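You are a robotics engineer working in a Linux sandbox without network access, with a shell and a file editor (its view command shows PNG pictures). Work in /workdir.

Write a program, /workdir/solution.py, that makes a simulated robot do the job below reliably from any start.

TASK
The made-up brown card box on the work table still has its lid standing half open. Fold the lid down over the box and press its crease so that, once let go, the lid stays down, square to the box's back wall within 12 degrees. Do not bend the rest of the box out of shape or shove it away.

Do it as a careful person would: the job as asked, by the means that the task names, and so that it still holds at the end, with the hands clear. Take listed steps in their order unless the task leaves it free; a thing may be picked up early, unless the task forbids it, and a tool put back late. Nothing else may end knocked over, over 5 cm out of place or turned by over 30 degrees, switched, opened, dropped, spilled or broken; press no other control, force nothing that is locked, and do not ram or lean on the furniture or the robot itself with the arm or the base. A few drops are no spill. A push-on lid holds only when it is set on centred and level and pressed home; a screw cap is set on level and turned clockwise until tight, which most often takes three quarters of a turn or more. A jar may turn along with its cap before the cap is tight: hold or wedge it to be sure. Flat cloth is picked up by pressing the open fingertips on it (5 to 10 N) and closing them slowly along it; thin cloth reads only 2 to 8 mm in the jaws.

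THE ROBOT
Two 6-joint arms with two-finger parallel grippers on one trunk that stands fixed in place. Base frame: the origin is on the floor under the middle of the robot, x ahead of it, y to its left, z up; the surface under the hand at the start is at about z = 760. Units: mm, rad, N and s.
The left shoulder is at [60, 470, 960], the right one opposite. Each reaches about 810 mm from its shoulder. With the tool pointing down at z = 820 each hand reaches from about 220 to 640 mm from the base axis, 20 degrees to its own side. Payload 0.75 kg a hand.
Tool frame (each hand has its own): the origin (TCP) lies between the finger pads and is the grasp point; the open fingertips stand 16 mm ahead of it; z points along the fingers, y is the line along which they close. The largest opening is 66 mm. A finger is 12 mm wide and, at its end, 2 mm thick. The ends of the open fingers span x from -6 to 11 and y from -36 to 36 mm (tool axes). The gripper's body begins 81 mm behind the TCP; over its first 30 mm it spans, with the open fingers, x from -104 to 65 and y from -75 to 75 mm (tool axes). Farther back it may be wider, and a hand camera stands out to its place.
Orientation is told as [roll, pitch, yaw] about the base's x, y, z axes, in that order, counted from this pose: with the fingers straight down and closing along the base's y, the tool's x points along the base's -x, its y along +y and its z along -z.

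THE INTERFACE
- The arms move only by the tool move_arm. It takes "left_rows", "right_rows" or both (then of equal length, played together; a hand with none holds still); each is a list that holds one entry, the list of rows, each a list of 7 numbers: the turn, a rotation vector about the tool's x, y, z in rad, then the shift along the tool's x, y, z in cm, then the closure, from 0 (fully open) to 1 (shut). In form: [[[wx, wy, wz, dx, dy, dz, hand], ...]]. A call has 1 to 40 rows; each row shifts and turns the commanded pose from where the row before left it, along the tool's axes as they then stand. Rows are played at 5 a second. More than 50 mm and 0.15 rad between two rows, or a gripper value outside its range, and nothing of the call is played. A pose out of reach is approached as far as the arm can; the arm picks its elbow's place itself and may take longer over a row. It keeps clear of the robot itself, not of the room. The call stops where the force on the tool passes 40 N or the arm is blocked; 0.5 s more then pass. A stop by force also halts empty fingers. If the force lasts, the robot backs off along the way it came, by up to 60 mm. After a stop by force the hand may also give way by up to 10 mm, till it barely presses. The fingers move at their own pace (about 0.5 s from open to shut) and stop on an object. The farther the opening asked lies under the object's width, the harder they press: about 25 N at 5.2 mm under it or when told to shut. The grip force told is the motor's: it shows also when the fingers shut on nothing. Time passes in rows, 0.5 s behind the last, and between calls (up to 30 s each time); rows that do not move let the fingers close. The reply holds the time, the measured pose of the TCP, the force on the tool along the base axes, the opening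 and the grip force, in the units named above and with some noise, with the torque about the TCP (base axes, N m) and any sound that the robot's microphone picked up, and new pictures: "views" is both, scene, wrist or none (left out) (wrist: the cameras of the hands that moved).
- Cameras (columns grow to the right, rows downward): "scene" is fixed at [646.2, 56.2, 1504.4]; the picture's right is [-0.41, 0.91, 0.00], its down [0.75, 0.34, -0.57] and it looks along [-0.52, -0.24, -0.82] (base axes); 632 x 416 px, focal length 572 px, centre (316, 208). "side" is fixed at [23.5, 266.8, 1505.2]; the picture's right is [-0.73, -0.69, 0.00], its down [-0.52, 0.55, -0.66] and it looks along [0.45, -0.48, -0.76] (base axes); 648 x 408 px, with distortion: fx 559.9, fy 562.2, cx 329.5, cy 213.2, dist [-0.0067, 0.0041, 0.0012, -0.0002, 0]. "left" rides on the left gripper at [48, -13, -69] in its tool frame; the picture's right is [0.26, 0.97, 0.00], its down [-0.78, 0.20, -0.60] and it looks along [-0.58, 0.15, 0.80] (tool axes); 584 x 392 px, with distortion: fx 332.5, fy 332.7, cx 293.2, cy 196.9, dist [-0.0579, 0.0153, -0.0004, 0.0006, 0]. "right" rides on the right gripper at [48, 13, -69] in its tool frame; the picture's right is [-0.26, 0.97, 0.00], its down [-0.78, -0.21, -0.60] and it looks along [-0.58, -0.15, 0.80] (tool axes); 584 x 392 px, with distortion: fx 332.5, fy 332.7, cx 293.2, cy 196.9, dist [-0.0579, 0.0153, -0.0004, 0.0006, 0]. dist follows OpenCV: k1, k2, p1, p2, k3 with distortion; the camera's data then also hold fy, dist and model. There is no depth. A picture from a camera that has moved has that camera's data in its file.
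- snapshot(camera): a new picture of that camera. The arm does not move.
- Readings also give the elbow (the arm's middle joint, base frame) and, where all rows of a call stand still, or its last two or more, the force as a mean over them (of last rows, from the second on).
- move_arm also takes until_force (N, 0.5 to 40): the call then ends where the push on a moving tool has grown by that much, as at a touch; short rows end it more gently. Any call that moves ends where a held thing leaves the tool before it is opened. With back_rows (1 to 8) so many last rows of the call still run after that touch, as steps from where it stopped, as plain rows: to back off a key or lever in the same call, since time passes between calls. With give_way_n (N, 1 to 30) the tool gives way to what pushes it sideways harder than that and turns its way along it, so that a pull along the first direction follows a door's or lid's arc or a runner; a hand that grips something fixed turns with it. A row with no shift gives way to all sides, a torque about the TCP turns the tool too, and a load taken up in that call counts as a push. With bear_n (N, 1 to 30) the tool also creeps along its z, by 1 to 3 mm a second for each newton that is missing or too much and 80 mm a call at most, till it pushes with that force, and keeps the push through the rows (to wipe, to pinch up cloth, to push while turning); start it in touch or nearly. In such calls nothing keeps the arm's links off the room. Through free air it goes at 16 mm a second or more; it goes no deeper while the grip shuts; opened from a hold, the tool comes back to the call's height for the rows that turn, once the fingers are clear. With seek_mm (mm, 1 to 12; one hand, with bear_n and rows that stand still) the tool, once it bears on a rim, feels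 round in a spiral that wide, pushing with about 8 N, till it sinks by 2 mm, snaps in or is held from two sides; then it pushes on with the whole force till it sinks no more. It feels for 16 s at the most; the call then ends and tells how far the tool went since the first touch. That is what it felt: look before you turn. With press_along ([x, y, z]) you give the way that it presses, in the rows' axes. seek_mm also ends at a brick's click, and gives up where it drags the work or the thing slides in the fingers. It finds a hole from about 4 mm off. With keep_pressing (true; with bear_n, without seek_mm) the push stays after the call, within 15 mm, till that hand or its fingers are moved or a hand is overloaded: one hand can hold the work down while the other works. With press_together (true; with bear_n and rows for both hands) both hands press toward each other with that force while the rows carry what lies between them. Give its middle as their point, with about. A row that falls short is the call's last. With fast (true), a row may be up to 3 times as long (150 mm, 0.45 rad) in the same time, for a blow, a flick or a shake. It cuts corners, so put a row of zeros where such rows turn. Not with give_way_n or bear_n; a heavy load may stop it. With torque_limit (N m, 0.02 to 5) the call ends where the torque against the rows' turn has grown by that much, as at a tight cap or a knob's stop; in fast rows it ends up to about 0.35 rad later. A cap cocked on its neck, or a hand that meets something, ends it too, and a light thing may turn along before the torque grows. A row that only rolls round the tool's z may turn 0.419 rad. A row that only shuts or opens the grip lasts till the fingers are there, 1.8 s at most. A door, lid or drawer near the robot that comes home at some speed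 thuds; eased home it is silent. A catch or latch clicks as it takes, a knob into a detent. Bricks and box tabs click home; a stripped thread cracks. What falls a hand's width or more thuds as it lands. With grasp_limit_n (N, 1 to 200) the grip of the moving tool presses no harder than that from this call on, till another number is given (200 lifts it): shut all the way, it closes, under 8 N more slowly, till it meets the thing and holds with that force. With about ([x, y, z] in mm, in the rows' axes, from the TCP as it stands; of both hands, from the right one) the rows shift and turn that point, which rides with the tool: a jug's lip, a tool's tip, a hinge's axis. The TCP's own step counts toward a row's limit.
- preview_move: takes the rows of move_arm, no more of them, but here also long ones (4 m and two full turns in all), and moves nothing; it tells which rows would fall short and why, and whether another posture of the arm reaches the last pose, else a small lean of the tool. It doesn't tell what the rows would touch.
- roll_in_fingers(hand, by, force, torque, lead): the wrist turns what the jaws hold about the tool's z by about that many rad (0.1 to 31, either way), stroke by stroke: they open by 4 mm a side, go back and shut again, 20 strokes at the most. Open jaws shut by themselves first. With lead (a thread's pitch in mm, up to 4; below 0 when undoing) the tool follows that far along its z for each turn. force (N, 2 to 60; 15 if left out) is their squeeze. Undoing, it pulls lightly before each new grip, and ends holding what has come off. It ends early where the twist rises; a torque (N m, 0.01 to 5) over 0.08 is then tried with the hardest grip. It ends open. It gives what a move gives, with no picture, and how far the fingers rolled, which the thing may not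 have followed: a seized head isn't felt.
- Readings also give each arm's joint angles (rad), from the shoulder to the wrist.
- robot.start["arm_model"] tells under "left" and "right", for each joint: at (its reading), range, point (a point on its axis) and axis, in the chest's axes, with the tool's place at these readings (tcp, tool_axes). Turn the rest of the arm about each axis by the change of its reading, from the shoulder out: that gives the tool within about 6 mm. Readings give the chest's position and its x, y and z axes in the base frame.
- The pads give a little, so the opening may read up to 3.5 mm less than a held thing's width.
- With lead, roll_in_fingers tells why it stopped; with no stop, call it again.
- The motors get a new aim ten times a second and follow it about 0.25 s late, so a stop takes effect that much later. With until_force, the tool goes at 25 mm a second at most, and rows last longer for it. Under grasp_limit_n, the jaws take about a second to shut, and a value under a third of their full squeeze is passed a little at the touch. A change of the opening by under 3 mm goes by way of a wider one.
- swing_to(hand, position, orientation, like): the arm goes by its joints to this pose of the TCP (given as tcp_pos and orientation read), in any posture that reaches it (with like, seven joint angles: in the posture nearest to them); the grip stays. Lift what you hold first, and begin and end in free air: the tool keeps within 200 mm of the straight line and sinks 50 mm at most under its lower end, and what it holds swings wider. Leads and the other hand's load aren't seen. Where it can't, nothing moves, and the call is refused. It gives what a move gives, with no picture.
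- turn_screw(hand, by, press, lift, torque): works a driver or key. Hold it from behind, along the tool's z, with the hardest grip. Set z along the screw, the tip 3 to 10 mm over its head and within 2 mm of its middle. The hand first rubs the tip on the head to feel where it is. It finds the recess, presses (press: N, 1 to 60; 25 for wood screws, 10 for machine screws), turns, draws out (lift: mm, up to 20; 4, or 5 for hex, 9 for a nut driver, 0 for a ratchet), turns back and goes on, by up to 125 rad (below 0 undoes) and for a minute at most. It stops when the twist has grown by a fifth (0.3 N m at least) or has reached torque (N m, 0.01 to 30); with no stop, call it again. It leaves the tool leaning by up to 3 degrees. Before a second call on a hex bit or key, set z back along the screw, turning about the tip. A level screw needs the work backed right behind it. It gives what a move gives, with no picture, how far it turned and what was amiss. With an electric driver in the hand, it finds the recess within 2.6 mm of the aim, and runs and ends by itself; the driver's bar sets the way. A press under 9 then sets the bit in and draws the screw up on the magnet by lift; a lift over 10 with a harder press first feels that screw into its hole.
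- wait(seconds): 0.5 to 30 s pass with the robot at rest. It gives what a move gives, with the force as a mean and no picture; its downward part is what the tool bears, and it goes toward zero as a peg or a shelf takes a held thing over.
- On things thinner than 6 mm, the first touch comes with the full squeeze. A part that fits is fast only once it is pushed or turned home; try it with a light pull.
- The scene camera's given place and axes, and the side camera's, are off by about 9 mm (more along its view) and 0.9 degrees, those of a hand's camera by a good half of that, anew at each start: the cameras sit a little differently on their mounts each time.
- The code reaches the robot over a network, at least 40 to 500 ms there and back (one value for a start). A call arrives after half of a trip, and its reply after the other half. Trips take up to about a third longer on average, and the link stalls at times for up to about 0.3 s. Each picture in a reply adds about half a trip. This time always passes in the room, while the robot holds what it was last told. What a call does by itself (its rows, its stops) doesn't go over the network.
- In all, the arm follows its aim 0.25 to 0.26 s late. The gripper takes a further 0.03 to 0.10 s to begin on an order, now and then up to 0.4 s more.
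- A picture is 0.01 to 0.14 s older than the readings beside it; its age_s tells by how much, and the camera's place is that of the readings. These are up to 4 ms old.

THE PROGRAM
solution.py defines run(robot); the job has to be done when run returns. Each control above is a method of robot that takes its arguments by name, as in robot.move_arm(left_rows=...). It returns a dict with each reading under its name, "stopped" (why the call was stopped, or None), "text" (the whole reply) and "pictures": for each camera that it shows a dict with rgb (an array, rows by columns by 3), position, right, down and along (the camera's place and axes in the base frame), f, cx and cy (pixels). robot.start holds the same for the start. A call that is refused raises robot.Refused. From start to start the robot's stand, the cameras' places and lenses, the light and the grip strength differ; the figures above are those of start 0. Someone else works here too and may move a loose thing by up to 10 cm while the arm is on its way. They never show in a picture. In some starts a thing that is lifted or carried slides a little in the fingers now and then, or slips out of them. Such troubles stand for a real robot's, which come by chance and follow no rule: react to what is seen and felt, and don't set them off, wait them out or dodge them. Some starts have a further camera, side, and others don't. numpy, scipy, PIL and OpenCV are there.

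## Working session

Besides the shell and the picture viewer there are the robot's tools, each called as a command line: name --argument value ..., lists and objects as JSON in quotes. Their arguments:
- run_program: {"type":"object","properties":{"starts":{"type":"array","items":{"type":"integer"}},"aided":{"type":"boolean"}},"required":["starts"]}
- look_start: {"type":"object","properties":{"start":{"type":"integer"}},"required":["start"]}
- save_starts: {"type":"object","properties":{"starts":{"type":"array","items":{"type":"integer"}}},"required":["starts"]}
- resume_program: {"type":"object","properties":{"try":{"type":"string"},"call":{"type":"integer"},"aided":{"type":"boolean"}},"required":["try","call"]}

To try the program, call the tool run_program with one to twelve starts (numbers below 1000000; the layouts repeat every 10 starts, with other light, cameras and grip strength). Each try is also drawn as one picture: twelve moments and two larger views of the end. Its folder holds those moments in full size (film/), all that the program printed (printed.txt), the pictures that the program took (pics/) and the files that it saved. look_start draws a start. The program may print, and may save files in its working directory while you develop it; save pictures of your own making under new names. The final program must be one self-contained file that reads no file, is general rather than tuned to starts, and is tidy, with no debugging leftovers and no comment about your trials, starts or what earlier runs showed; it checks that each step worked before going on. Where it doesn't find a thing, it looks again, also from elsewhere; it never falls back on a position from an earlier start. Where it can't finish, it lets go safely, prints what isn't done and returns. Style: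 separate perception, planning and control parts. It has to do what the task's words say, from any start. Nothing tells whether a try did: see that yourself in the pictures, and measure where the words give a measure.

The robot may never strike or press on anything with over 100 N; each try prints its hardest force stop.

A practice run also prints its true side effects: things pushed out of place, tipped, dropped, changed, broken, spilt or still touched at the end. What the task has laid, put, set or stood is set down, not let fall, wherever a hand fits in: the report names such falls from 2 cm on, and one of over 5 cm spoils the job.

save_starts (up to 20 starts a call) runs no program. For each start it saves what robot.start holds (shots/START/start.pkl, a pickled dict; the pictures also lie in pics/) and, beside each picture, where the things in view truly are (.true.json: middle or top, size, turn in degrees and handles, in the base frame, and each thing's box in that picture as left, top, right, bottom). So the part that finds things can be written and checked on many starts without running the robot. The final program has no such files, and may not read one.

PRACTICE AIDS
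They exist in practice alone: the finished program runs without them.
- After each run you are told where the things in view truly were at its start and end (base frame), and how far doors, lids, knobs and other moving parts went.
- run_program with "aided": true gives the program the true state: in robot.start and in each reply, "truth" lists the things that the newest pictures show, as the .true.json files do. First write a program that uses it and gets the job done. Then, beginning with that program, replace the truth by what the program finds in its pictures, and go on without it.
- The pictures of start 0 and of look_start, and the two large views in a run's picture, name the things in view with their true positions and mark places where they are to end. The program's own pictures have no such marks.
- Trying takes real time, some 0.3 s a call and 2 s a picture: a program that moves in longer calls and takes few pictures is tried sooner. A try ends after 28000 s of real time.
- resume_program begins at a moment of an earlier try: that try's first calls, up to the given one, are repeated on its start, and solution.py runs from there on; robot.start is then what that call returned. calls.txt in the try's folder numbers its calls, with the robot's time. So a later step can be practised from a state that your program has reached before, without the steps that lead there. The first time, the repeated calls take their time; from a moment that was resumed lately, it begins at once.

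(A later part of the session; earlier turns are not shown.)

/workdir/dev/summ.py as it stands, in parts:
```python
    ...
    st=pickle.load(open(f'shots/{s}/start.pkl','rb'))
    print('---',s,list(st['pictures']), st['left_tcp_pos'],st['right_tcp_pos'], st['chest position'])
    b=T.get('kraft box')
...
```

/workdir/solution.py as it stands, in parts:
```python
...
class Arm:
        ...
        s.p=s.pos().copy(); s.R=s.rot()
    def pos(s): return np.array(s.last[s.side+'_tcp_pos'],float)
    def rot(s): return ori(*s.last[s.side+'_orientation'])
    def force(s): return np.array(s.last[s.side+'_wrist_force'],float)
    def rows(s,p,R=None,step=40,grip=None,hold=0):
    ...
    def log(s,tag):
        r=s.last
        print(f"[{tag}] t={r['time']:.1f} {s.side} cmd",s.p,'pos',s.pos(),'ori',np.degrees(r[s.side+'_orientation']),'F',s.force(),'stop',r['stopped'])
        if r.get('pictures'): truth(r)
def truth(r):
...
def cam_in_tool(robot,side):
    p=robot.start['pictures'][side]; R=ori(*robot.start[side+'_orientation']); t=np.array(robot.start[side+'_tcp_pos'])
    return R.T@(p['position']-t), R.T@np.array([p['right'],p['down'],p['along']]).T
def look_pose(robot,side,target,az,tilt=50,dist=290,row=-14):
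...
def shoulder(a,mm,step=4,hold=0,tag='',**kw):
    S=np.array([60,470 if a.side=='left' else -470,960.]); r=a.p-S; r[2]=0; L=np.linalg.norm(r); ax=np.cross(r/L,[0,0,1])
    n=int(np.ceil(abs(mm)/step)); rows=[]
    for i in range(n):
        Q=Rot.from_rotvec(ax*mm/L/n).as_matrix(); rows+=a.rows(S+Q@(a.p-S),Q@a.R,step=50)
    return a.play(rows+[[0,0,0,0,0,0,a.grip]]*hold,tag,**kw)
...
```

```bash
cd /workdir; cat > dev/main.py <<'E'
"""Folds the lid of a card box down and presses its crease.

Perception fits a model of the box to the outline of the brown card in a picture.
Planning turns the fitted box into poses for looking, folding and pressing.
Control moves one hand through them and checks each step by touch and by sight.
Units are mm, rad and N, in the base frame.
"""
from dataclasses import astuple, dataclass, replace

import cv2
import numpy as np
from scipy.optimize import least_squares
from scipy.spatial.transform import Rotation

UP = np.array([0.0, 0.0, 1.0])
TABLE_Z = 760.0

# The gripper, in its tool frame: the corner of each open fingertip that faces the hand's camera.
TIP_CORNERS = np.array([[6.0, -33.3, 16.0], [6.0, 33.3, 16.0]])
TIPS = TIP_CORNERS.mean(axis=0)
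FINGERS_DOWN = np.diag([-1.0, 1.0, -1.0])

# The box: a tray with a lid on its back wall. The lid has a lip in front and a flap at each side.
HALF_DEPTH, HALF_WIDTH, WALL_HEIGHT, BACK_HEIGHT = 57.0, 86.5, 82.0, 83.5
LID_LENGTH, LID_HALF_WIDTH = 116.7, 89.0
LIP_LENGTH, LIP_HALF_WIDTH, LIP_FOLD = 36.0, 87.5, np.radians(79)
FLAP_LENGTH, FLAP_FOLD = 32.0, np.radians(77)
BACK_LEAN = np.radians(5)

# The job.
SQUARE_WITHIN = np.radians(12)
MEASURING_MARGIN = np.radians(1.5)


class Setback(Exception):
    """A step did not work out; the box has to be looked at anew."""


def turn(rotvec):
    return cv2.Rodrigues(np.asarray(rotvec, float))[0]


def heading(angle):
    return np.array([np.cos(angle), np.sin(angle), 0.0])


@dataclass(frozen=True)
class Pose:
    position: np.ndarray
    axes: np.ndarray

    def at(self, local):
        return self.position + np.asarray(local) @ self.axes.T

    def carrying(self, local):
        return Pose(self.at(local.position), self.axes @ local.axes)

    def inverse(self):
        return Pose(-self.position @ self.axes, self.axes.T)

    def shifted(self, by):
        return Pose(self.position + by, self.axes)

    def turned(self, centre, rotvec):
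        rotation = turn(rotvec)
        return Pose(centre + rotation @ (self.position - centre), rotation @ self.axes)


# ---------------------------------------------------------------------------------------------
# Perception
# ---------------------------------------------------------------------------------------------

@dataclass(frozen=True)
class Box:
    """The middle of the box's floor, the way to its back wall, and the angles of its creases."""
    x: float
    y: float
    z: float
    yaw: float
    fold: float              # of the lid against the back wall: 0 in line with it, pi/2 square
    lean: float = BACK_LEAN  # of the back wall, inward

    @property
    def middle(self):
        return np.array([self.x, self.y, self.z])

    @property
    def back(self):
        return heading(self.yaw)

    @property
    def side(self):
        return heading(self.yaw + np.pi / 2)

    @property
    def crease(self):
        return self.middle + HALF_DEPTH * self.back + BACK_HEIGHT * self.slope(self.lean)

    @property
    def lid_front(self):
        return self.crease + LID_LENGTH * self.slope(self.lean + self.fold)

    def slope(self, angle):
        """The direction that is tipped by this angle from upright toward the box's front."""
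        return np.cos(angle) * UP - np.sin(angle) * self.back

    def shut(self):
        return replace(self, fold=np.pi / 2 - self.lean)

    def panels(self):
        """The corners of all the box's rectangles, as an array of panels by 4 by 3."""
        side, crease, lid_front = self.side, self.crease, self.lid_front
        front, rear = self.middle - HALF_DEPTH * self.back, self.middle + HALF_DEPTH * self.back
        lid_angle = self.lean + self.fold

        def across(a, b, half):
            return [a - half * side, a + half * side, b + half * side, b - half * side]

        def swept(a, b, by):
            return [a, b, b + by, a + by]

        lip_end = lid_front + LIP_LENGTH * self.slope(lid_angle + LIP_FOLD)
        panels = [across(front, rear, HALF_WIDTH),
                  across(front, front + WALL_HEIGHT * UP, HALF_WIDTH),
                  across(rear, crease, HALF_WIDTH),
                  across(crease, lid_front, LID_HALF_WIDTH),
                  across(lid_front, lip_end, LIP_HALF_WIDTH)]
        for out in (side, -side):
            flap = np.cos(FLAP_FOLD) * out + np.sin(FLAP_FOLD) * self.slope(lid_angle + np.pi / 2)
            wall, edge = HALF_WIDTH * out, LID_HALF_WIDTH * out
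            panels.append(swept(front + wall, rear + wall, WALL_HEIGHT * UP))
            panels.append(swept(crease + edge, lid_front + edge, FLAP_LENGTH * flap))
        return np.array(panels)


@dataclass(frozen=True)
class Sighting:
    """The box as one camera sees it."""
    box: Box
    tilt: np.ndarray      # how far that camera is truly turned about x and y from its reading
    support: float = 0.0  # the share of the outline in view that lies on an edge of the card
    in_view: float = 0.0  # the share of the outline that is in view


def camera_pose(picture):
    axes = np.array([picture["right"], picture["down"], picture["along"]], float).T
    return Pose(np.array(picture["position"], float), axes)


def sample(image, pixels):
    pixels = pixels.astype(np.float32)
    return cv2.remap(image.astype(np.float32), pixels[..., 0], pixels[..., 1], cv2.INTER_LINEAR,
                     borderMode=cv2.BORDER_REPLICATE)


class View:
    """A picture with its camera, sorted into brown card, dark things and the rest."""

    def __init__(self, picture, camera=None, tips=None, fingers=None):
        self.rgb = picture["rgb"].astype(np.float32)
        self.size = np.array(self.rgb.shape[1::-1])
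        self.focal = np.array([picture["f"], picture.get("fy", picture["f"])], float)
        self.centre = np.array([picture["cx"], picture["cy"]], float)
        self.distortion = np.array(picture.get("dist", np.zeros(5)), float)
        self.camera = camera or camera_pose(picture)
        # A hand's camera is tilted about the fingertips, so that the box is placed relative to them.
        self.pivot = self.camera.position if tips is None else tips
        self.tilt_doubt = 0.012 if tips is None else 0.06
        self.card, self.dark = self._sort_colours()
        self.hidden = np.zeros_like(self.dark)
        if fingers is not None:
            self.hidden = cv2.dilate((self.dark & fingers).astype(np.uint8), np.ones((7, 7))) > 0

    def _sort_colours(self):
        """Card is much redder than the table, whose colour is read off the picture itself."""
        soft = cv2.GaussianBlur(self.rgb, (0, 0), 0.8)
        tint, light = np.log((soft[..., 0] + 8) / (soft[..., 2] + 8)), soft.mean(axis=2)
        x, y = np.mgrid[250:700:10, -300:300:10].reshape(2, -1)
        pixels = self.project(np.column_stack([x, y, np.full(len(x), TABLE_Z)]))
        columns, rows = pixels[self.shows(pixels)].astype(int).T
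        if len(rows) < 50:
            rows, columns = np.indices(tint.shape).reshape(2, -1)
        tints, lights = tint[rows, columns], light[rows, columns]
        table_light = np.percentile(lights, 85)
        tints = tints[lights >= 0.5 * table_light]
        table_tint = np.median(tints[tints < np.percentile(tints, 20) + 0.3])
        card = tint > table_tint + 0.28
        return card, ~card & (light < 0.4 * table_light)

    def shows(self, pixels):
        return ((pixels > 3) & (pixels < self.size - 4)).all(axis=-1)

    def tilted(self, tilt):
        return self.camera.turned(self.pivot, [*tilt, 0.0])

    def project(self, points, camera=None):
        local = (camera or self.camera).inverse().at(points)
        x, y = np.moveaxis(np.clip(local[..., :2] / np.maximum(local[..., 2:], 1.0), -4, 4), -1, 0)
        k1, k2, p1, p2, k3 = self.distortion
        r2 = np.minimum(x * x + y * y, 2.0)
        gain = 1 + r2 * (k1 + r2 * (k2 + r2 * k3))
        bent = np.stack([gain * x + 2 * p1 * x * y + p2 * (r2 + 2 * x * x),
                         gain * y + 2 * p2 * x * y + p1 * (r2 + 2 * y * y)], axis=-1)
        return bent * self.focal + self.centre

    def at_height(self, pixel, z):
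        """Where the line of sight through a pixel comes down to a height (lens taken as ideal)."""
        ray = self.camera.axes @ [*((pixel - self.centre) / self.focal), 1.0]
        return self.camera.position + ray * (z - self.camera.position[2]) / min(ray[2], -1e-3)


class HandCamera:
    """A hand's camera. Its place on the hand is corrected by where it sees the open fingertips."""

    def __init__(self, picture, tool):
        self.mount = tool.inverse().carrying(camera_pose(picture))
        self.fingers = None
        self._calibrate(picture, tool)

    def view(self, picture, tool):
        if self.fingers is None:
            self._calibrate(picture, tool)
        return View(picture, tool.carrying(self.mount), tool.at(TIPS), self.fingers)

    def _calibrate(self, picture, tool):
        view = View(picture, tool.carrying(self.mount))
        dark = cv2.morphologyEx(view.dark.astype(np.uint8), cv2.MORPH_OPEN, np.ones((3, 3)))
        labels = cv2.connectedComponents(dark)[1]
        pixels = np.argwhere(dark)[:, ::-1]
        owners = labels[dark > 0]
        seen, fingers = [], []
        for corner in TIP_CORNERS:
            expected = view.project(tool.at(corner))
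            pointing = view.project(tool.at(corner + [1, -0.6 * np.sign(corner[1]), 0.5])) - expected
            near = np.linalg.norm(pixels - expected, axis=1) < 90
            if not near.any():
                return
            fingers.append(np.bincount(owners[near]).argmax())
            finger = pixels[near & (owners == fingers[-1])]
            seen.append(finger[np.argmax(finger @ pointing)])

        doubt = np.array([4.0] * 3 + [0.006] * 3)

        def moved(error):
            return self.mount.turned(self.mount.position, error[3:]).shifted(error[:3])

        def misfit(error):
            off = view.project(TIP_CORNERS, moved(error)) - seen
            return np.concatenate([off.ravel(), error / doubt])

        fit = least_squares(misfit, np.zeros(6), x_scale=doubt)
        if np.abs(fit.fun[:4]).max() < 2.5 and np.abs(fit.fun[4:]).max() < 5:
            self.mount = moved(fit.x)
            self.fingers = cv2.dilate(np.isin(labels, fingers).astype(np.uint8), np.ones((5, 5))) > 0


POINTS_PER_EDGE = 32


def edge_points(panels, onward=0):
    """Points spread along every edge of the panels, or the points that many steps onward."""
    start, end = panels.reshape(-1, 1, 3), np.roll(panels, -1, axis=1).reshape(-1, 1, 3)
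    shares = (np.arange(POINTS_PER_EDGE)[:, None] + 0.5 + onward) / POINTS_PER_EDGE
    return (start + (end - start) * shares).reshape(-1, 3)


def meets_panel(panels, eye, points):
    """For each point, whether the line of sight through it meets one of the panels."""
    corner = panels[:, 0]
    first, second = panels[:, 1] - corner, panels[:, 3] - corner
    normal = np.cross(first, second)
    rays = points - eye
    facing = rays @ normal.T
    depth = ((corner - eye) * normal).sum(axis=1) / np.where(np.abs(facing) < 1e-9, 1e-9, facing)
    hit = eye - corner + depth[..., None] * rays[:, None]
    inside = depth > 0
    for edge in (first, second):
        share = (hit * edge).sum(axis=2) / (edge * edge).sum(axis=1)
        inside &= (share > 0) & (share < 1)
    return inside.any(axis=1)


class Outline:
    """The points of the model's outline that are in view, and the card's edge next to each."""

    def __init__(self, view, box, tilt, reach_mm):
        camera, panels = view.tilted(tilt), box.panels()
        eye = camera.position
        points, onward = edge_points(panels), edge_points(panels, 1)
        aside = np.cross(onward - points, points - eye)
        aside *= 0.8 / (np.linalg.norm(aside, axis=1, keepdims=True) + 1e-9)
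        covered = [meets_panel(panels, eye, points + way) for way in (aside, -aside)]
        outward = np.where(covered[0][:, None], -aside, aside)

        pixels = view.project(points, camera)
        along = view.project(onward, camera) - pixels
        length = np.linalg.norm(along, axis=1) + 1e-9
        normal = along[:, ::-1] * [1, -1] / length[:, None]
        toward = ((view.project(points + outward, camera) - pixels) * normal).sum(axis=1)
        normal *= np.where(toward < 0, -1, 1)[:, None]

        on_outline = ~(covered[0] & covered[1])
        shown = on_outline & view.shows(pixels) & (sample(view.hidden, pixels[None])[0] < 0.5)
        self.view, self.index = view, np.flatnonzero(shown)
        self.length, self.normal = length[shown], normal[shown]
        self.in_view = self.length.sum() / max(length[on_outline].sum(), 1.0)
        self.edge, self.found, self.blur = pixels[shown], np.zeros(shown.sum(), bool), 1.0
        if shown.any():
            px_per_mm = view.focal[0] / np.median(np.linalg.norm(points[shown] - eye, axis=1))
            self.blur = max(0.7, 0.5 * px_per_mm)
            self._find_edge(max(3.0, reach_mm * px_per_mm))

    def _find_edge(self, reach):
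        """Moves each point along its normal to the sharpest near place where the card ends."""
        steps = np.arange(-reach - 3, reach + 3.01, 0.5)
        lines = self.edge[:, None] + self.normal[:, None] * steps[:, None]
        card, hidden = sample(self.view.card, lines), sample(self.view.hidden, lines)
        rgb = sample(self.view.rgb, lines)
        steps = steps[5:-5]
        card_ends = (card[:, :-10] - card[:, 10:] > 0.6) & (hidden[:, 5:-5] < 0.5)
        contrast = np.linalg.norm(rgb[:, 4:-6] - rgb[:, 6:-4], axis=2)
        merit = card_ends * contrast * np.exp(-0.5 * (steps / reach) ** 2)
        best = np.clip(merit.argmax(axis=1), 1, len(steps) - 2)
        before, peak, after = (contrast[np.arange(len(best)), best + k] for k in (-1, 0, 1))
        between = np.clip(0.5 * (after - before) / np.maximum(2 * peak - before - after, 1e-3), -1, 1)
        self.edge = self.edge + self.normal * (steps[best] + 0.5 * between)[:, None]
        self.found = merit.max(axis=1) > 0

    def misses(self, box, tilt):
        """By how much each point of such a box misses its edge, in units of the expected blur."""
        pixels = self.view.project(edge_points(box.panels())[self.index], self.view.tilted(tilt))
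        return ((pixels - self.edge) * self.normal).sum(axis=1) / self.blur

    def support(self, box, tilt):
        on_edge = self.found & (np.abs(self.misses(box, tilt)) < 2.5)
        return self.length[on_edge].sum() / max(self.length.sum(), 1.0)


def fit_box(view, guess, doubt):
    """Fits the box to the card's outline. doubt: of x, y, z, yaw, fold, lean and the two tilts."""
    prior = np.array([*astuple(guess.box), *guess.tilt])
    state = prior
    for reach_mm in (24, 16, 10, 6, 3, 2, 2):
        outline = Outline(view, Box(*state[:6]), state[6:], reach_mm)
        weight = outline.found * outline.length / 15
        lenience = max(1.0, reach_mm / 3)

        def misfit(trial):
            miss = outline.misses(Box(*trial[:6]), trial[6:]) / lenience
            damped = np.sign(miss) * np.sqrt(weight * np.log1p(miss * miss))
            below_rim = max(0.0, trial[4] + trial[5] - np.pi / 2 - 0.02) / 0.003
            return np.concatenate([damped, (trial - prior) / doubt, [below_rim]])

        state = least_squares(misfit, state, x_scale=[5.0] * 3 + [0.03] * 5, max_nfev=12).x
    box, tilt = Box(*state[:6]), state[6:]
    outline = Outline(view, box, tilt, 2)
    return Sighting(box, tilt, outline.support(box, tilt), outline.in_view)


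def measure_box(view, box):
    """Fits all of the box, from a rough guess, in a picture that shows most of it."""
    guess = Sighting(replace(box, z=TABLE_Z, lean=BACK_LEAN), np.zeros(2))
    return fit_box(view, guess, [100, 100, 8, 1, 1, 0.03, view.tilt_doubt, view.tilt_doubt])


def follow_box(view, last, height_doubt):
    """Brings a sighting up to date from a close picture that shows only a part of the lid."""
    return fit_box(view, last, [12, 12, height_doubt, 0.05, 0.02, 0.002, 0.02, 0.02])


def card_patches(view):
    """The middles of the widest patches of card that lie over the work area."""
    room = cv2.distanceTransform(np.pad(view.card, 1).astype(np.uint8), cv2.DIST_L2, 5)[1:-1, 1:-1]
    patches = []
    while room.max() > 12 and len(patches) < 5:
        _, radius, _, pixel = cv2.minMaxLoc(room)
        cv2.circle(room, pixel, int(1.5 * radius), 0, -1)
        x, y, _ = view.at_height(np.array(pixel), TABLE_Z + WALL_HEIGHT)
        if 150 < x < 650 and abs(y) < 450:
            patches.append(np.array(pixel, float))
    return patches


def rough_boxes(view):
    """A few boxes whose silhouettes roughly cover a patch of card, the likeliest first."""
    scale, slide, height = 0.25, 14, TABLE_Z + WALL_HEIGHT
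    card, plain = (np.pad(cv2.resize(mask.astype(np.float32), None, fx=scale, fy=scale,
                                     interpolation=cv2.INTER_AREA), slide)
                   for mask in (view.card, ~view.card & ~view.dark))
    rated = []
    for patch in card_patches(view):
        x, y, _ = view.at_height(patch, height)
        for yaw in np.radians(np.arange(-180, 180, 15)):
            for fold in np.radians([35, 60, 83]):
                box = Box(x, y, TABLE_Z, yaw, fold)
                inside = np.zeros(np.array(card.shape) - 2 * slide, np.float32)
                for panel in view.project(box.panels()):
                    cv2.fillConvexPoly(inside, np.round(16 * scale * panel).astype(np.int32), 1, shift=4)
                around = cv2.dilate(inside, np.ones((7, 7))) - inside
                cover = (cv2.matchTemplate(card, inside - 1.5 * around, cv2.TM_CCORR)
                         - cv2.matchTemplate(plain, inside, cv2.TM_CCORR))
                _, best, _, shift = cv2.minMaxLoc(cover / max(inside.sum(), 1.0))
                place = view.at_height(patch + (np.array(shift) - slide) / scale, height)
                rated.append((best, replace(box, x=place[0], y=place[1])))
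    boxes = []
    for _, box in sorted(rated, key=lambda pair: -pair[0]):
        if all(np.linalg.norm(box.middle - other.middle) > 80 or box.back @ other.back < 0.8
               for other in boxes):
            boxes.append(box)
    return boxes[:6]


def search_box(views):
    """The best fit of the box anywhere in these views, or None if there is no fair one."""
    sightings = [measure_box(view, box) for view in views for box in rough_boxes(view)]
    fair = [s for s in sightings if s.support > 0.7 and s.in_view > 0.6]
    return max(fair, key=lambda s: s.support * s.in_view ** 0.25, default=None)


# ---------------------------------------------------------------------------------------------
# Planning
# ---------------------------------------------------------------------------------------------

FOLD_INSET = 50.0             # the lid is pushed down this far in front of its crease
CREASE_INSET = 10.0           # the crease is pressed this far from its edge ...
CREASE_INSET_RANGE = (3, 16)  # ... or within these bounds
CREASE_PLACES = (0, -33, 33)  # along the crease; the two fingertips straddle each place
TRAVEL_Z = TABLE_Z + BACK_HEIGHT + LID_LENGTH + 20


class ArmPlanner:
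    """Poses that one arm reaches with ease."""

    def __init__(self, start, side):
        model = start["arm_model"][side]
        chest = Pose(np.array(start["chest position"]), np.array(start["chest axes"]).T)
        self.shoulder, elbow, wrist = chest.at(np.array(model["point"])[[1, 3, 5]])
        self.length = np.linalg.norm(elbow - self.shoulder) + np.linalg.norm(wrist - elbow)
        self.wrist = [0.0, 0.0, -np.linalg.norm(wrist - chest.at(model["tcp"]))]
        self.outside = np.sign(self.shoulder[1])

    def to_wrist(self, pose):
        return pose.at(self.wrist) - self.shoulder

    def stretch(self, pose):
        return np.linalg.norm(self.to_wrist(pose)) / self.length

    def rest(self):
        return Pose(self.shoulder + [240, -110 * self.outside, 90], FINGERS_DOWN)

    def swung(self, pose, rise):
        """The pose turned about the shoulder's level axis, so that the fingertips rise that much.

        The joints stick, each by its own amount, so a straight move that reverses drags the
        fingertips sideways. This move needs only one joint, and leaves a light box in its place.
        """
        outward = self.to_wrist(pose) * [1, 1, 0]
        outward /= np.linalg.norm(outward)
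        tips = pose.at(TIPS) - self.shoulder
        radius = np.hypot(tips @ outward, tips[2])
        angle = np.arcsin(np.clip((tips[2] + rise) / radius, -0.9, 0.9)) - np.arcsin(tips[2] / radius)
        return pose.turned(self.shoulder, angle * np.cross(outward, UP))

    def on_lid(self, sighting, inset, along):
        """Both fingertips on the shut lid, in line with its crease; None if that is out of reach."""
        box = sighting.box
        place = box.crease - inset * box.back + along * box.side
        outward = (place - self.shoulder) * [1, 1, 0]
        yaw = box.yaw if box.back @ outward > -0.5 * np.linalg.norm(outward) else box.yaw + np.pi
        for slant in np.radians([10, 15, 20, 25, 30]):
            axes = turn([*-sighting.tilt, 0]) @ turn(yaw * UP) @ turn([0, -slant, 0]) @ FINGERS_DOWN
            pose = Pose(place - axes @ TIPS, axes)
            if self.stretch(pose) < 0.9:
                return pose
        return pose if self.stretch(pose) < 0.95 else None

    def viewpoints(self, target, yaw, mount, distance=340.0):
        """Poses from which the hand's camera sees a box at this place from over a corner."""
        steepness, above_middle = np.radians(47), np.radians(9)
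        poses = []
        for bearing in yaw - self.outside * np.radians([55, 35, 75, 110, 130, -30, -55, 0, 180]):
            ahead, right = heading(bearing), heading(bearing + np.pi / 2)
            sight, along = (np.sin(angle) * ahead - np.cos(angle) * UP
                            for angle in (steepness, steepness + above_middle))
            axes = np.array([right, np.cross(along, right), along]).T
            pose = Pose(target - distance * sight, axes).carrying(mount.inverse())
            outward = self.to_wrist(pose)[:2]
            if (np.linalg.norm(outward) > 170 and outward[0] > 50 and self.stretch(pose) < 0.9
                    and ahead[:2] @ outward > -0.5 * np.linalg.norm(outward)):
                poses.append(pose)
        return poses

    def survey_poses(self, mount):
        """Poses whose views together cover this arm's side of the work area."""
        spots = [(350, 0), (350, 180 * self.outside), (500, 60 * self.outside)]
        return [pose for x, y in spots
                for pose in self.viewpoints(np.array([x, y, TABLE_Z + 60]), 0.0, mount, 400.0)[:1]]


# ---------------------------------------------------------------------------------------------
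# Control
# ---------------------------------------------------------------------------------------------

HOVER = 28.0       # height of the fingertips over the lid for a last look
LEVEL_DOUBT = 10.0  # the lid is felt for within this much of where it was seen
PRESS_N = 8.0      # added to the push with which the fingertips came to rest
PRESS_ROWS = 10    # a press is held for this many rows


class Hand:
    """One hand, with its fingers open throughout: its moves, its sense of touch and its camera."""

    def __init__(self, robot, side):
        self.robot, self.side = robot, side
        self.plan = ArmPlanner(robot.start, side)
        self._read(robot.start)
        self.aim = self.pose
        self.camera = HandCamera(robot.start["pictures"][side], self.pose)

    def _read(self, reply):
        axes = Rotation.from_euler("xyz", reply[self.side + "_orientation"]).as_matrix() @ FINGERS_DOWN
        self.pose = Pose(np.array(reply[self.side + "_tcp_pos"], float), axes)
        self.tips = self.pose.at(TIPS)
        self.push = reply[self.side + "_wrist_force"][2]

    def _play(self, rows, **options):
        reply = self.robot.move_arm(**{self.side + "_rows": [rows]}, **options)
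        self._read(reply)
        if reply["stopped"] or np.linalg.norm(self.pose.position - self.aim.position) > 55:
            self.aim = self.pose
            raise Setback(f"the {self.side} arm stopped short ({reply['stopped']})")
        return reply

    def _follow(self, path):
        for first in range(0, len(path), 40):
            rows = []
            for pose in path[first:first + 40]:
                step = self.aim.inverse().carrying(pose)
                rotvec = Rotation.from_matrix(step.axes).as_rotvec()
                rows.append([*rotvec.tolist(), *(step.position / 10).tolist(), 0.0])
                self.aim = pose
            self._play(rows)

    def move(self, goal, row_mm=30.0):
        """Goes to a pose in a straight line."""
        start = self.aim
        shift = goal.position - start.position
        rotvec = Rotation.from_matrix(goal.axes @ start.axes.T).as_rotvec()
        count = int(max(np.linalg.norm(shift) / row_mm, np.linalg.norm(rotvec) / 0.12)) + 1
        self._follow([start.turned(start.position, share * rotvec).shifted(share * shift)
                      for share in np.arange(1, count + 1) / count])

    def swing(self, rise, row_mm=12.0):
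        """Raises or lowers the fingertips by the shoulder alone."""
        count = int(abs(rise) / row_mm) + 1
        self._follow([self.plan.swung(self.aim, rise * k / count) for k in range(1, count + 1)])

    def look(self):
        reply = self._play([[0.0] * 7] * 2, views="wrist")
        return self.camera.view(reply["pictures"][self.side], self.pose)

    def rise_to(self, z):
        for _ in range(3):
            if self.tips[2] < z:
                self.swing(z - self.tips[2] + 20)

    def go_to(self, pose):
        """Goes to a pose in free air, over the box."""
        self.rise_to(TRAVEL_Z)
        self.move(pose)

    def steer(self, target, across):
        """Shifts the hand till a swing down would bring the fingertips onto the target."""
        for _ in range(5):
            miss = target - self.plan.swung(self.pose, target[2] - self.tips[2]).at(TIPS)
            if abs(miss @ across) < 2 and np.linalg.norm(miss) < 8:
                return
            self.move(self.aim.shifted(miss), row_mm=6)

    def feel_for(self, level):
        """Lowers the fingertips till they rest on something at about this level."""
        if self.tips[2] > level + LEVEL_DOUBT:
            self.swing(level + LEVEL_DOUBT / 2 - self.tips[2], row_mm=4)
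        for _ in range(14):
            before = self.tips[2]
            self.swing(-4, row_mm=3)
            if self.tips[2] < level - LEVEL_DOUBT:
                raise Setback("the fingertips met no lid")
            if before - self.tips[2] < 1 and self.tips[2] < level + LEVEL_DOUBT:
                return
        raise Setback("the fingertips were held up above the lid's level")

    def press(self):
        """Presses on what the fingertips rest on; tells whether it bore the push."""
        level, rest_push = self.tips[2], self.push
        for _ in range(5):
            self.swing(-3.5, row_mm=2)
            if self.tips[2] < level - 4:
                return False
            if self.push > rest_push + PRESS_N:
                break
        self._follow([self.aim] * PRESS_ROWS)
        return self.push > rest_push + PRESS_N / 2


class Job:
    """Finds the box, folds its lid, presses the crease and measures the result."""

    ROUNDS = 5

    def __init__(self, robot):
        self.robot = robot
        self.hands = {side: Hand(robot, side) for side in ("left", "right")}
        self.hand = None
        self.sighting = None
        self.pressed = set()
        self.done = False

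    def carry_out(self):
        for _ in range(self.ROUNDS):
            try:
                self.clear_hands()
                self.inspect(self.locate())
                if not self.lid_is_square():
                    self.pressed.clear()
                    self.fold_lid()
                self.press_crease()
                self.inspect(self.sighting.box)
                self.done = self.lid_is_square()
                if self.done:
                    return
                print("The lid has sprung back; going over it again.")
            except (Setback, self.robot.Refused) as trouble:
                print(f"Looking again: {trouble}.")

    def clear_hands(self):
        for hand in self.hands.values():
            if np.linalg.norm(hand.aim.position - hand.plan.rest().position) > 1:
                hand.go_to(hand.plan.rest())

    def lid_is_square(self):
        return abs(self.sighting.box.fold - np.pi / 2) < SQUARE_WITHIN - MEASURING_MARGIN

    def locate(self):
        """Finds the box roughly: with the fixed cameras, or else with the hands' cameras."""
        fixed = [name for name in ("scene", "side") if name in self.robot.start["pictures"]]
        found = search_box([View(self.robot.snapshot(camera=name)["pictures"][name]) for name in fixed])
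        for hand in self.hands.values():
            for pose in hand.plan.survey_poses(hand.camera.mount):
                if found:
                    break
                hand.go_to(pose)
                found = search_box([hand.look()])
            self.clear_hands()
        if not found:
            raise Setback("the box was not found")
        return found.box

    def inspect(self, box):
        """Measures the whole box with the camera of the hand that is to work on it."""
        hand = self.hands["left" if box.y > 30 else "right"]
        if hand is not self.hand:
            self.clear_hands()
            self.hand = hand
        for attempt in range(3):
            poses = hand.plan.viewpoints(box.middle + 0.8 * WALL_HEIGHT * UP, box.yaw, hand.camera.mount)
            if not poses:
                break
            hand.go_to(poses[attempt % len(poses)])
            view = hand.look()
            seen = measure_box(view, box)
            if seen.support < 0.85:
                seen = search_box([view])
            if seen and seen.support > 0.85 and seen.in_view > 0.75:
                self.sighting = seen
                return
            box = seen.box if seen else box
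        raise Setback("the hand's camera got no clear view of the box")

    def follow(self, height_doubt):
        """Updates the box's place from close by, and makes sure that it is still there."""
        seen = follow_box(self.hand.look(), self.sighting, height_doubt)
        if seen.support < 0.75:
            raise Setback("the box is not where it was")
        self.sighting = seen

    def touch_lid(self):
        """Brings the fingertips to rest on the shut lid, and sees where on it they are."""
        box = self.sighting.box.shut()
        self.hand.feel_for(box.crease[2])
        box = replace(box, z=box.z + self.hand.tips[2] - box.crease[2])
        self.sighting = replace(self.sighting, box=box)
        self.follow(height_doubt=0.5)

    def fold_pose(self):
        box = self.sighting.box
        inset = min(FOLD_INSET, 0.65 * (box.crease - box.lid_front) @ box.back)
        pose = self.hand.plan.on_lid(self.sighting, inset, 0)
        if pose is None:
            raise Setback("the lid is out of reach")
        return pose, inset / np.tan(box.lean + box.fold)

    def fold_lid(self):
        """Pushes the lid straight down till it lies on the walls."""
        hand, box = self.hand, self.sighting.box
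        pose, _ = self.fold_pose()
        hand.go_to(hand.plan.swung(pose, TRAVEL_Z + 20 - box.crease[2]))
        hand.swing(box.lid_front[2] + HOVER - hand.aim.at(TIPS)[2])
        self.follow(height_doubt=4)
        pose, lid_height = self.fold_pose()
        hand.move(pose.shifted((lid_height + 20) * UP), row_mm=10)
        hand.move(pose.shifted(15 * UP), row_mm=5)
        self.touch_lid()
        hand.rise_to(hand.tips[2] + HOVER)

    def press_crease(self):
        for along in CREASE_PLACES:
            if along not in self.pressed and self.hand.plan.on_lid(self.sighting, CREASE_INSET, along):
                self.press_crease_at(along)
                self.pressed.add(along)
        if not self.pressed:
            raise Setback("the crease is out of reach")

    def press_crease_at(self, along):
        hand = self.hand
        pose = hand.plan.on_lid(self.sighting, CREASE_INSET, along)
        hand.rise_to(self.sighting.box.crease[2] + HOVER)
        for _ in range(3):
            hand.move(hand.plan.swung(pose, HOVER + 25), row_mm=15)
            hand.swing(-30)
            self.follow(height_doubt=1.5)
            box = self.sighting.box
            hand.steer(box.crease - CREASE_INSET * box.back + along * box.side, box.back)
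            self.touch_lid()
            box = self.sighting.box
            nearest, farthest = CREASE_INSET_RANGE
            pressed = nearest < (box.crease - hand.tips) @ box.back < farthest and hand.press()
            hand.rise_to(box.crease[2] + HOVER)
            if pressed:
                return
        raise Setback("the fingertips did not come to bear on the crease")

    def finish(self):
        """Takes the hands away and tells how things stand."""
        for _ in range(3):
            try:
                self.clear_hands()
                break
            except (Setback, self.robot.Refused) as trouble:
                print(f"The hands are not yet clear: {trouble}.")
        if self.done:
            off = abs(90 - np.degrees(self.sighting.box.fold))
            print(f"Done: the crease is pressed and the lid stays {off:.1f} degrees off square.")
        elif self.sighting is None:
            print("Not done: the box was not found, so its lid is neither folded nor pressed.")
        elif self.pressed:
            print("Not done: the crease was pressed, but the lid was not seen to stay down.")
        else:
            print("Not done: the lid is not folded down with its crease pressed.")


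def run(robot):
    job = Job(robot)
    job.carry_out()
    job.finish()
E
cat > dev/hook.py <<'E'


# ---- practice-only logging ----
import pickle as _pk, time as _tm
np.set_printoptions(precision=1,suppress=True,linewidth=200)
_LOG=[]
def _show(s):
    if s is None: return 'None'
    b=s.box; return '(%.1f %.1f %.1f yaw %.1f fold %.1f lean %.1f) tilt %s sup %.2f view %.2f'%(b.x,b.y,b.z,*np.degrees([b.yaw,b.fold,b.lean]),np.degrees(s.tilt),s.support,s.in_view)
def _truth(r):
    T=r.get('truth')
    if not T: return None
    if isinstance(T,dict): T=T.get('things',T)
    T={t['name'][10:]:t for t in T if t['name'].startswith('kraft')}
    if 'lid' in T: print('        TRUE lid',T['lid']['now'],'pivot',T['lid']['pivot'],'axis',T['lid']['axis'],'back',T.get('back wall',{}).get('now'))
_p=Hand._play
def _play(self,rows,**o):
    try: r=_p(self,rows,**o)
    finally: print('   %s n=%d aim'%(self.side[0],len(rows)),self.aim.at(TIPS),'tips',self.tips,'Fz',self.push)
    F=np.linalg.norm(r[self.side+'_wrist_force'])
    if F>28: print('      |F|',round(F,1))
    if r.get('pictures'):
        _truth(r); _LOG.append(dict(kind='look',side=self.side,reply=r,mount=(self.camera.mount.position,self.camera.mount.axes),fingers=self.camera.fingers))
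    return r
Hand._play=_play
def _wrap(name):
    f=globals()[name]
    def g(*a,**k):
        t=_tm.process_time(); s=f(*a,**k)
        if name!='measure_box' or not _depth[0]:
            print('  >',name,_show(s),'%.1fs'%(_tm.process_time()-t), ('crease %s inset %.1f'%(s.box.crease,(s.box.crease-a[0].pivot)@s.box.back)) if name=='follow_box' else '')
            if s is not None and name!='search_box':
                _LOG.append(dict(kind=name,box=astuple(s.box),tilt=s.tilt,prior=(astuple(a[1].box),a[1].tilt,a[2]) if name=='follow_box' else astuple(a[1])))
        return s
    globals()[name]=g
_depth=[0]
_sb=search_box
def search_box(v):
    _depth[0]=1
    try: return _sb(v)
    finally: _depth[0]=0
for _n in ('measure_box','follow_box','search_box'): _wrap(_n)
_run=run
def run(robot):
    try: _run(robot)
    finally: _pk.dump(_LOG,open('data.pkl','wb'))
E
cat dev/main.py dev/hook.py > solution.py
cat > dev/t4.py <<'E'
import sys,pickle,json,glob,time; sys.path.insert(0,'dev')
from main import *
np.set_printoptions(precision=2,suppress=True,linewidth=200)
def show(s):
    if s is None: return 'None'
    b=s.box; return '(%.1f %.1f %.1f yaw %.1f fold %.1f lean %.1f) tilt %s sup %.2f view %.2f'%(b.x,b.y,b.z,*np.degrees([b.yaw,b.fold,b.lean]),np.degrees(s.tilt),s.support,s.in_view)
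if __name__=='__main__':
  for s in map(int,sys.argv[1:]):
    st=pickle.load(open(f'shots/{s}/start.pkl','rb'))
    y=[t for f in glob.glob(f'shots/{s}/pics/*.true.json') for t in json.load(open(f))['things'] if t['name']=='kraft box lid'][0]['pivot'][1]
    class Rb: start=st
    cal=[Hand(Rb,x).camera.fingers is not None for x in('left','right')]
    for c in ('scene','side'):
        t0=time.time(); r=search_box([View(st['pictures'][c])])
        bad=r is None or np.hypot(r.box.x-339,r.box.y-y)>28 or np.cos(r.box.yaw)<0.99
        print(s,c,y,'%.1fs'%(time.time()-t0),show(r),'BAD' if bad else '', '' if all(cal) else 'NOCAL')
E
OMP_NUM_THREADS=1 python3 dev/t4.py $(seq 0 19) > dev/a.txt & OMP_NUM_THREADS=1 python3 dev/t4.py $(seq 20 39) > dev/b.txt; wait; cat dev/a.txt dev/b.txt
```

```text
0 scene 0.0 7.4s (331.6 0.8 749.6 yaw -0.6 fold 39.2 lean 4.6) tilt [-0.09  0.45] sup 0.94 view 1.00  
0 side 0.0 8.0s (341.4 -5.4 760.0 yaw 0.2 fold 39.7 lean 4.2) tilt [0.19 0.06] sup 0.98 view 1.00  
1 scene -100.0 6.2s (325.1 -95.1 755.0 yaw -0.6 fold 38.7 lean 4.3) tilt [0.36 0.47] sup 0.98 view 1.00  
1 side -100.0 6.0s None BAD 
2 scene -50.0 6.2s (355.5 -31.8 755.1 yaw -0.1 fold 39.8 lean 4.2) tilt [-0.26 -0.08] sup 0.98 view 1.00  
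2 side -50.0 6.2s (328.6 -47.4 755.2 yaw 0.2 fold 38.9 lean 4.4) tilt [-0.48  0.2 ] sup 0.97 view 0.82  
3 scene 0.0 6.3s (328.4 13.7 770.6 yaw -0.6 fold 35.8 lean 4.2) tilt [-0.29 -0.66] sup 0.98 view 1.00  
3 side 0.0 7.0s (347.1 3.7 762.7 yaw 1.0 fold 39.9 lean 4.2) tilt [-0.22  0.05] sup 0.91 view 0.99  
4 scene -100.0 7.2s (352.3 -101.6 761.3 yaw -0.1 fold 39.1 lean 4.9) tilt [-0.36  0.03] sup 0.97 view 1.00  
4 side -100.0 8.4s (343.0 -104.9 759.2 yaw 0.4 fold 38.6 lean 4.8) tilt [0.1  0.14] sup 0.86 view 0.88  
5 scene -50.0 8.4s (342.0 -51.8 759.2 yaw 0.6 fold 38.4 lean 5.7) tilt [0.14 0.18] sup 1.00 view 1.00  
5 side -50.0 7.4s (326.9 -53.5 759.2 yaw -0.4 fold 38.8 lean 4.8) tilt [0.03 0.12] sup 0.96 view 0.86  
6 scene 0.0 6.8s (338.9 -2.9 758.9 yaw -0.7 fold 38.7 lean 4.5) tilt [-0.36  0.09] sup 0.98 view 1.00  
6 side 0.0 7.5s (338.3 5.2 761.9 yaw -0.1 fold 39.7 lean 4.1) tilt [-0.1   0.31] sup 0.99 view 1.00  
7 scene -100.0 6.5s (328.4 -98.5 756.0 yaw -0.2 fold 39.2 lean 4.7) tilt [0.23 0.49] sup 1.00 view 1.00  
7 side -100.0 7.5s (338.2 -103.0 764.0 yaw -0.2 fold 39.4 lean 4.4) tilt [-0.21  0.1 ] sup 0.99 view 1.00  
8 scene -50.0 7.1s (322.8 -41.5 756.3 yaw -0.1 fold 37.9 lean 5.9) tilt [0.08 0.44] sup 0.82 view 1.00  
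8 side -50.0 8.4s (337.6 -42.6 763.2 yaw -0.0 fold 39.7 lean 4.9) tilt [ 0.34 -0.18] sup 0.96 view 0.69  
9 scene 0.0 7.3s (334.8 1.1 765.1 yaw -0.3 fold 37.6 lean 4.7) tilt [-0.01 -0.11] sup 0.93 view 1.00  
9 side 0.0 8.4s (336.8 -9.8 763.5 yaw 0.2 fold 39.5 lean 4.1) tilt [0.2 0.4] sup 0.99 view 0.91  
10 scene 0.0 7.1s (330.7 1.8 761.2 yaw 0.5 fold 38.7 lean 4.5) tilt [0.09 0.1 ] sup 0.86 view 1.00  
10 side 0.0 7.0s (343.3 2.2 765.2 yaw 0.4 fold 39.7 lean 4.2) tilt [0.19 0.38] sup 0.97 view 1.00  
11 scene -100.0 6.7s (351.2 -108.6 768.2 yaw -0.3 fold 39.0 lean 5.8) tilt [-0.13  0.17] sup 0.97 view 0.86  
11 side -100.0 7.9s (336.4 -105.1 756.4 yaw 0.0 fold 39.4 lean 4.3) tilt [0.31 0.02] sup 0.98 view 0.96  
12 scene -50.0 7.5s (355.8 -45.0 747.8 yaw 0.5 fold 39.9 lean 4.6) tilt [-0.51 -0.32] sup 0.97 view 0.96  
12 side -50.0 6.7s (341.5 -48.3 764.6 yaw -0.6 fold 38.5 lean 4.5) tilt [ 0.35 -0.11] sup 0.99 view 1.00  
13 scene 0.0 7.6s (316.6 1.9 758.9 yaw -0.6 fold 38.4 lean 4.4) tilt [ 0.81 -0.27] sup 0.96 view 1.00  
13 side 0.0 6.6s (336.3 6.4 757.3 yaw 0.5 fold 39.7 lean 4.2) tilt [0.01 0.12] sup 0.98 view 0.95  
14 scene -100.0 7.9s (342.7 -88.1 760.8 yaw -0.1 fold 39.8 lean 4.0) tilt [-0.2   0.16] sup 0.98 view 1.00  
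14 side -100.0 7.1s (340.5 -91.5 753.1 yaw -0.4 fold 39.2 lean 4.5) tilt [0.05 0.32] sup 0.82 view 0.81  
15 scene -50.0 5.4s (341.9 -47.0 764.1 yaw 0.4 fold 38.5 lean 4.7) tilt [ 0.26 -0.11] sup 0.98 view 1.00  
15 side -50.0 5.8s (342.1 -39.7 755.8 yaw 0.1 fold 39.9 lean 4.1) tilt [0.16 0.16] sup 0.98 view 1.00  
16 scene 0.0 7.0s (337.6 5.9 754.5 yaw 0.4 fold 39.5 lean 4.2) tilt [ 0.18 -0.32] sup 0.98 view 1.00  
16 side 0.0 5.2s (340.7 -2.2 757.0 yaw -0.4 fold 38.3 lean 4.6) tilt [-0.19  0.26] sup 0.96 view 0.89  
17 scene -100.0 5.5s (316.3 -97.4 768.6 yaw 0.4 fold 39.4 lean 3.8) tilt [-0.23  0.39] sup 0.98 view 1.00  
17 side -100.0 6.1s (345.6 -96.2 764.9 yaw -0.4 fold 38.4 lean 4.8) tilt [ 0.29 -0.01] sup 0.99 view 0.86  
18 scene -50.0 6.5s (353.4 -57.3 779.4 yaw -0.1 fold 38.4 lean 4.7) tilt [-0.49 -0.32] sup 0.97 view 0.84  
18 side -50.0 5.0s (353.0 -43.0 759.0 yaw 0.2 fold 38.4 lean 3.9) tilt [ 0.07 -0.09] sup 0.94 view 0.94  
19 scene 0.0 4.5s None BAD 
19 side 0.0 4.6s (339.6 -5.0 752.3 yaw 0.3 fold 39.3 lean 4.7) tilt [-0.04  0.05] sup 0.89 view 0.76  
20 scene 0.0 8.7s (349.4 18.1 764.7 yaw 0.5 fold 38.6 lean 4.9) tilt [0.32 0.13] sup 0.96 view 0.77  
20 side 0.0 7.0s (342.3 2.0 761.0 yaw 0.7 fold 39.1 lean 4.5) tilt [-0.78  0.01] sup 0.95 view 0.81  
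21 scene -100.0 6.1s (332.5 -97.9 760.4 yaw 0.2 fold 38.5 lean 3.9) tilt [ 0.04 -0.09] sup 0.97 view 1.00  
21 side -100.0 6.8s None BAD 
22 scene -50.0 7.1s (333.8 -28.3 755.7 yaw 0.1 fold 38.7 lean 4.1) tilt [ 0.63 -0.05] sup 0.98 view 0.87  
22 side -50.0 6.3s (340.8 -53.3 760.5 yaw 0.3 fold 39.7 lean 4.8) tilt [-0.25 -0.62] sup 0.97 view 0.76  
23 scene 0.0 6.2s (346.3 -3.5 760.1 yaw 0.1 fold 39.5 lean 4.3) tilt [0.29 0.07] sup 0.99 view 0.98  
23 side 0.0 7.9s (332.2 1.3 756.2 yaw 0.2 fold 38.4 lean 4.8) tilt [0.68 0.12] sup 0.96 view 0.83  
24 scene -100.0 8.8s (332.4 -98.5 758.2 yaw 0.6 fold 38.9 lean 4.6) tilt [0.13 0.3 ] sup 0.83 view 0.87  
24 side -100.0 9.4s (345.7 -103.2 757.2 yaw 0.6 fold 40.2 lean 4.2) tilt [-0.4   0.07] sup 0.98 view 0.96  
25 scene -50.0 8.1s (356.4 -39.3 769.6 yaw -0.2 fold 36.9 lean 5.7) tilt [-0.3  -0.35] sup 0.95 view 1.00  
25 side -50.0 8.0s (340.2 -49.3 763.0 yaw -0.0 fold 39.7 lean 4.0) tilt [-0.07  0.45] sup 0.99 view 1.00  
26 scene 0.0 6.7s (326.3 3.8 755.1 yaw 0.4 fold 39.3 lean 4.1) tilt [ 0.23 -0.55] sup 0.98 view 1.00  
26 side 0.0 6.4s (330.5 -2.5 763.2 yaw -0.3 fold 38.2 lean 4.6) tilt [ 0.06 -0.02] sup 0.98 view 0.97  
27 scene -100.0 7.0s (338.2 -87.5 764.1 yaw -0.1 fold 38.7 lean 4.0) tilt [ 0.57 -0.46] sup 0.96 view 1.00  
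27 side -100.0 7.0s (338.9 -106.4 760.3 yaw -0.1 fold 39.6 lean 4.6) tilt [0.1  0.35] sup 0.98 view 1.00  
28 scene -50.0 6.9s (334.9 -59.1 758.3 yaw -0.1 fold 38.0 lean 4.4) tilt [0.46 0.01] sup 0.98 view 1.00  
28 side -50.0 8.2s (343.4 -53.1 763.9 yaw 0.4 fold 40.0 lean 4.0) tilt [ 0.38 -0.13] sup 0.95 view 1.00  
29 scene 0.0 7.7s (320.3 13.8 750.1 yaw -0.8 fold 38.8 lean 4.1) tilt [-0.43  0.44] sup 0.98 view 1.00  
29 side 0.0 7.9s (339.8 4.4 759.7 yaw 0.1 fold 39.6 lean 4.5) tilt [0.22 0.15] sup 0.87 view 0.76  
30 scene 0.0 7.2s (338.6 4.1 774.9 yaw -0.1 fold 37.3 lean 5.0) tilt [-0.15 -0.53] sup 0.99 view 1.00  
30 side 0.0 6.3s (328.1 2.5 758.9 yaw 0.5 fold 37.3 lean 5.0) tilt [-0.02  0.13] sup 0.94 view 1.00  
31 scene -100.0 7.0s (352.1 -101.6 763.6 yaw -0.3 fold 38.4 lean 3.8) tilt [0.22 0.2 ] sup 0.92 view 1.00  
31 side -100.0 7.2s (339.2 -100.9 761.8 yaw -0.4 fold 38.7 lean 4.5) tilt [-0.2  0.1] sup 0.88 view 0.84  
32 scene -50.0 7.1s (346.5 -40.1 770.2 yaw 0.3 fold 37.7 lean 4.1) tilt [ 0.06 -0.43] sup 0.98 view 0.88  
32 side -50.0 8.1s (347.5 -47.1 758.6 yaw 0.3 fold 39.4 lean 4.9) tilt [-0.08 -0.3 ] sup 0.93 view 0.70  
33 scene 0.0 6.4s (341.3 2.0 757.7 yaw -0.0 fold 39.4 lean 4.4) tilt [0.15 0.34] sup 0.97 view 0.67  
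33 side 0.0 7.5s (336.1 -1.7 753.2 yaw 0.1 fold 38.9 lean 5.0) tilt [0.16 0.24] sup 0.89 view 0.69  
34 scene -100.0 6.6s (347.1 -99.5 760.1 yaw -0.5 fold 38.7 lean 4.5) tilt [-0.62  0.01] sup 0.97 view 0.82  
34 side -100.0 6.6s (330.5 -101.0 758.0 yaw -0.6 fold 38.8 lean 4.7) tilt [0.02 0.03] sup 0.81 view 0.83  
35 scene -50.0 6.6s (330.5 -54.3 760.2 yaw 0.3 fold 38.8 lean 4.0) tilt [ 0.21 -0.12] sup 0.97 view 0.93  
35 side -50.0 8.3s (341.5 -58.4 756.7 yaw -0.7 fold 39.6 lean 4.0) tilt [ 0.02 -0.01] sup 0.99 view 0.98  
36 scene 0.0 5.6s (334.7 -9.4 759.0 yaw -0.1 fold 39.7 lean 4.3) tilt [0.14 0.04] sup 0.98 view 1.00  
36 side 0.0 4.6s (337.7 6.5 763.3 yaw -0.4 fold 38.9 lean 4.6) tilt [0.3  0.06] sup 0.98 view 0.96  
37 scene -100.0 4.5s (344.3 -91.6 756.2 yaw -0.3 fold 38.5 lean 5.2) tilt [0.16 0.39] sup 0.98 view 1.00  
37 side -100.0 7.2s (334.3 -92.9 763.7 yaw -0.1 fold 38.5 lean 4.8) tilt [0.43 0.06] sup 0.93 view 0.95  
38 scene -50.0 3.9s (323.0 -54.1 744.4 yaw 0.6 fold 38.9 lean 3.5) tilt [-0.59  0.29] sup 0.91 view 1.00  
38 side -50.0 4.9s (341.4 -44.5 754.8 yaw 0.4 fold 39.8 lean 4.4) tilt [0.39 0.01] sup 0.98 view 1.00  
39 scene 0.0 4.0s (349.5 -3.4 755.1 yaw 0.9 fold 38.9 lean 4.8) tilt [-0.12  0.57] sup 0.97 view 0.77  
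39 side 0.0 4.3s (334.1 -2.6 762.9 yaw -0.1 fold 39.6 lean 4.3) tilt [0.14 0.22] sup 0.98 view 1.00  
```

```bash
cd /workdir; ls . dev runs; cat dev/main.py dev/hook.py | cmp - solution.py && echo same
```

```text
.:
dev
pics
runs
shots
solution.py
start0

dev:
a.txt
b.txt
c.png
chroma.py
crop.py
e1.py
e2.py
e3.py
e4.py
hook.py
last.sh
lib.py
m0.png
m1.png
m2.png
main.py
mont.py
per0.py
summ.py
t.png
t0.py
t1.py
t2.py
t3.py
t4.py
tile.py

runs:
002_start1
003_start0
004_start1
005_start2
007_start4
same
```

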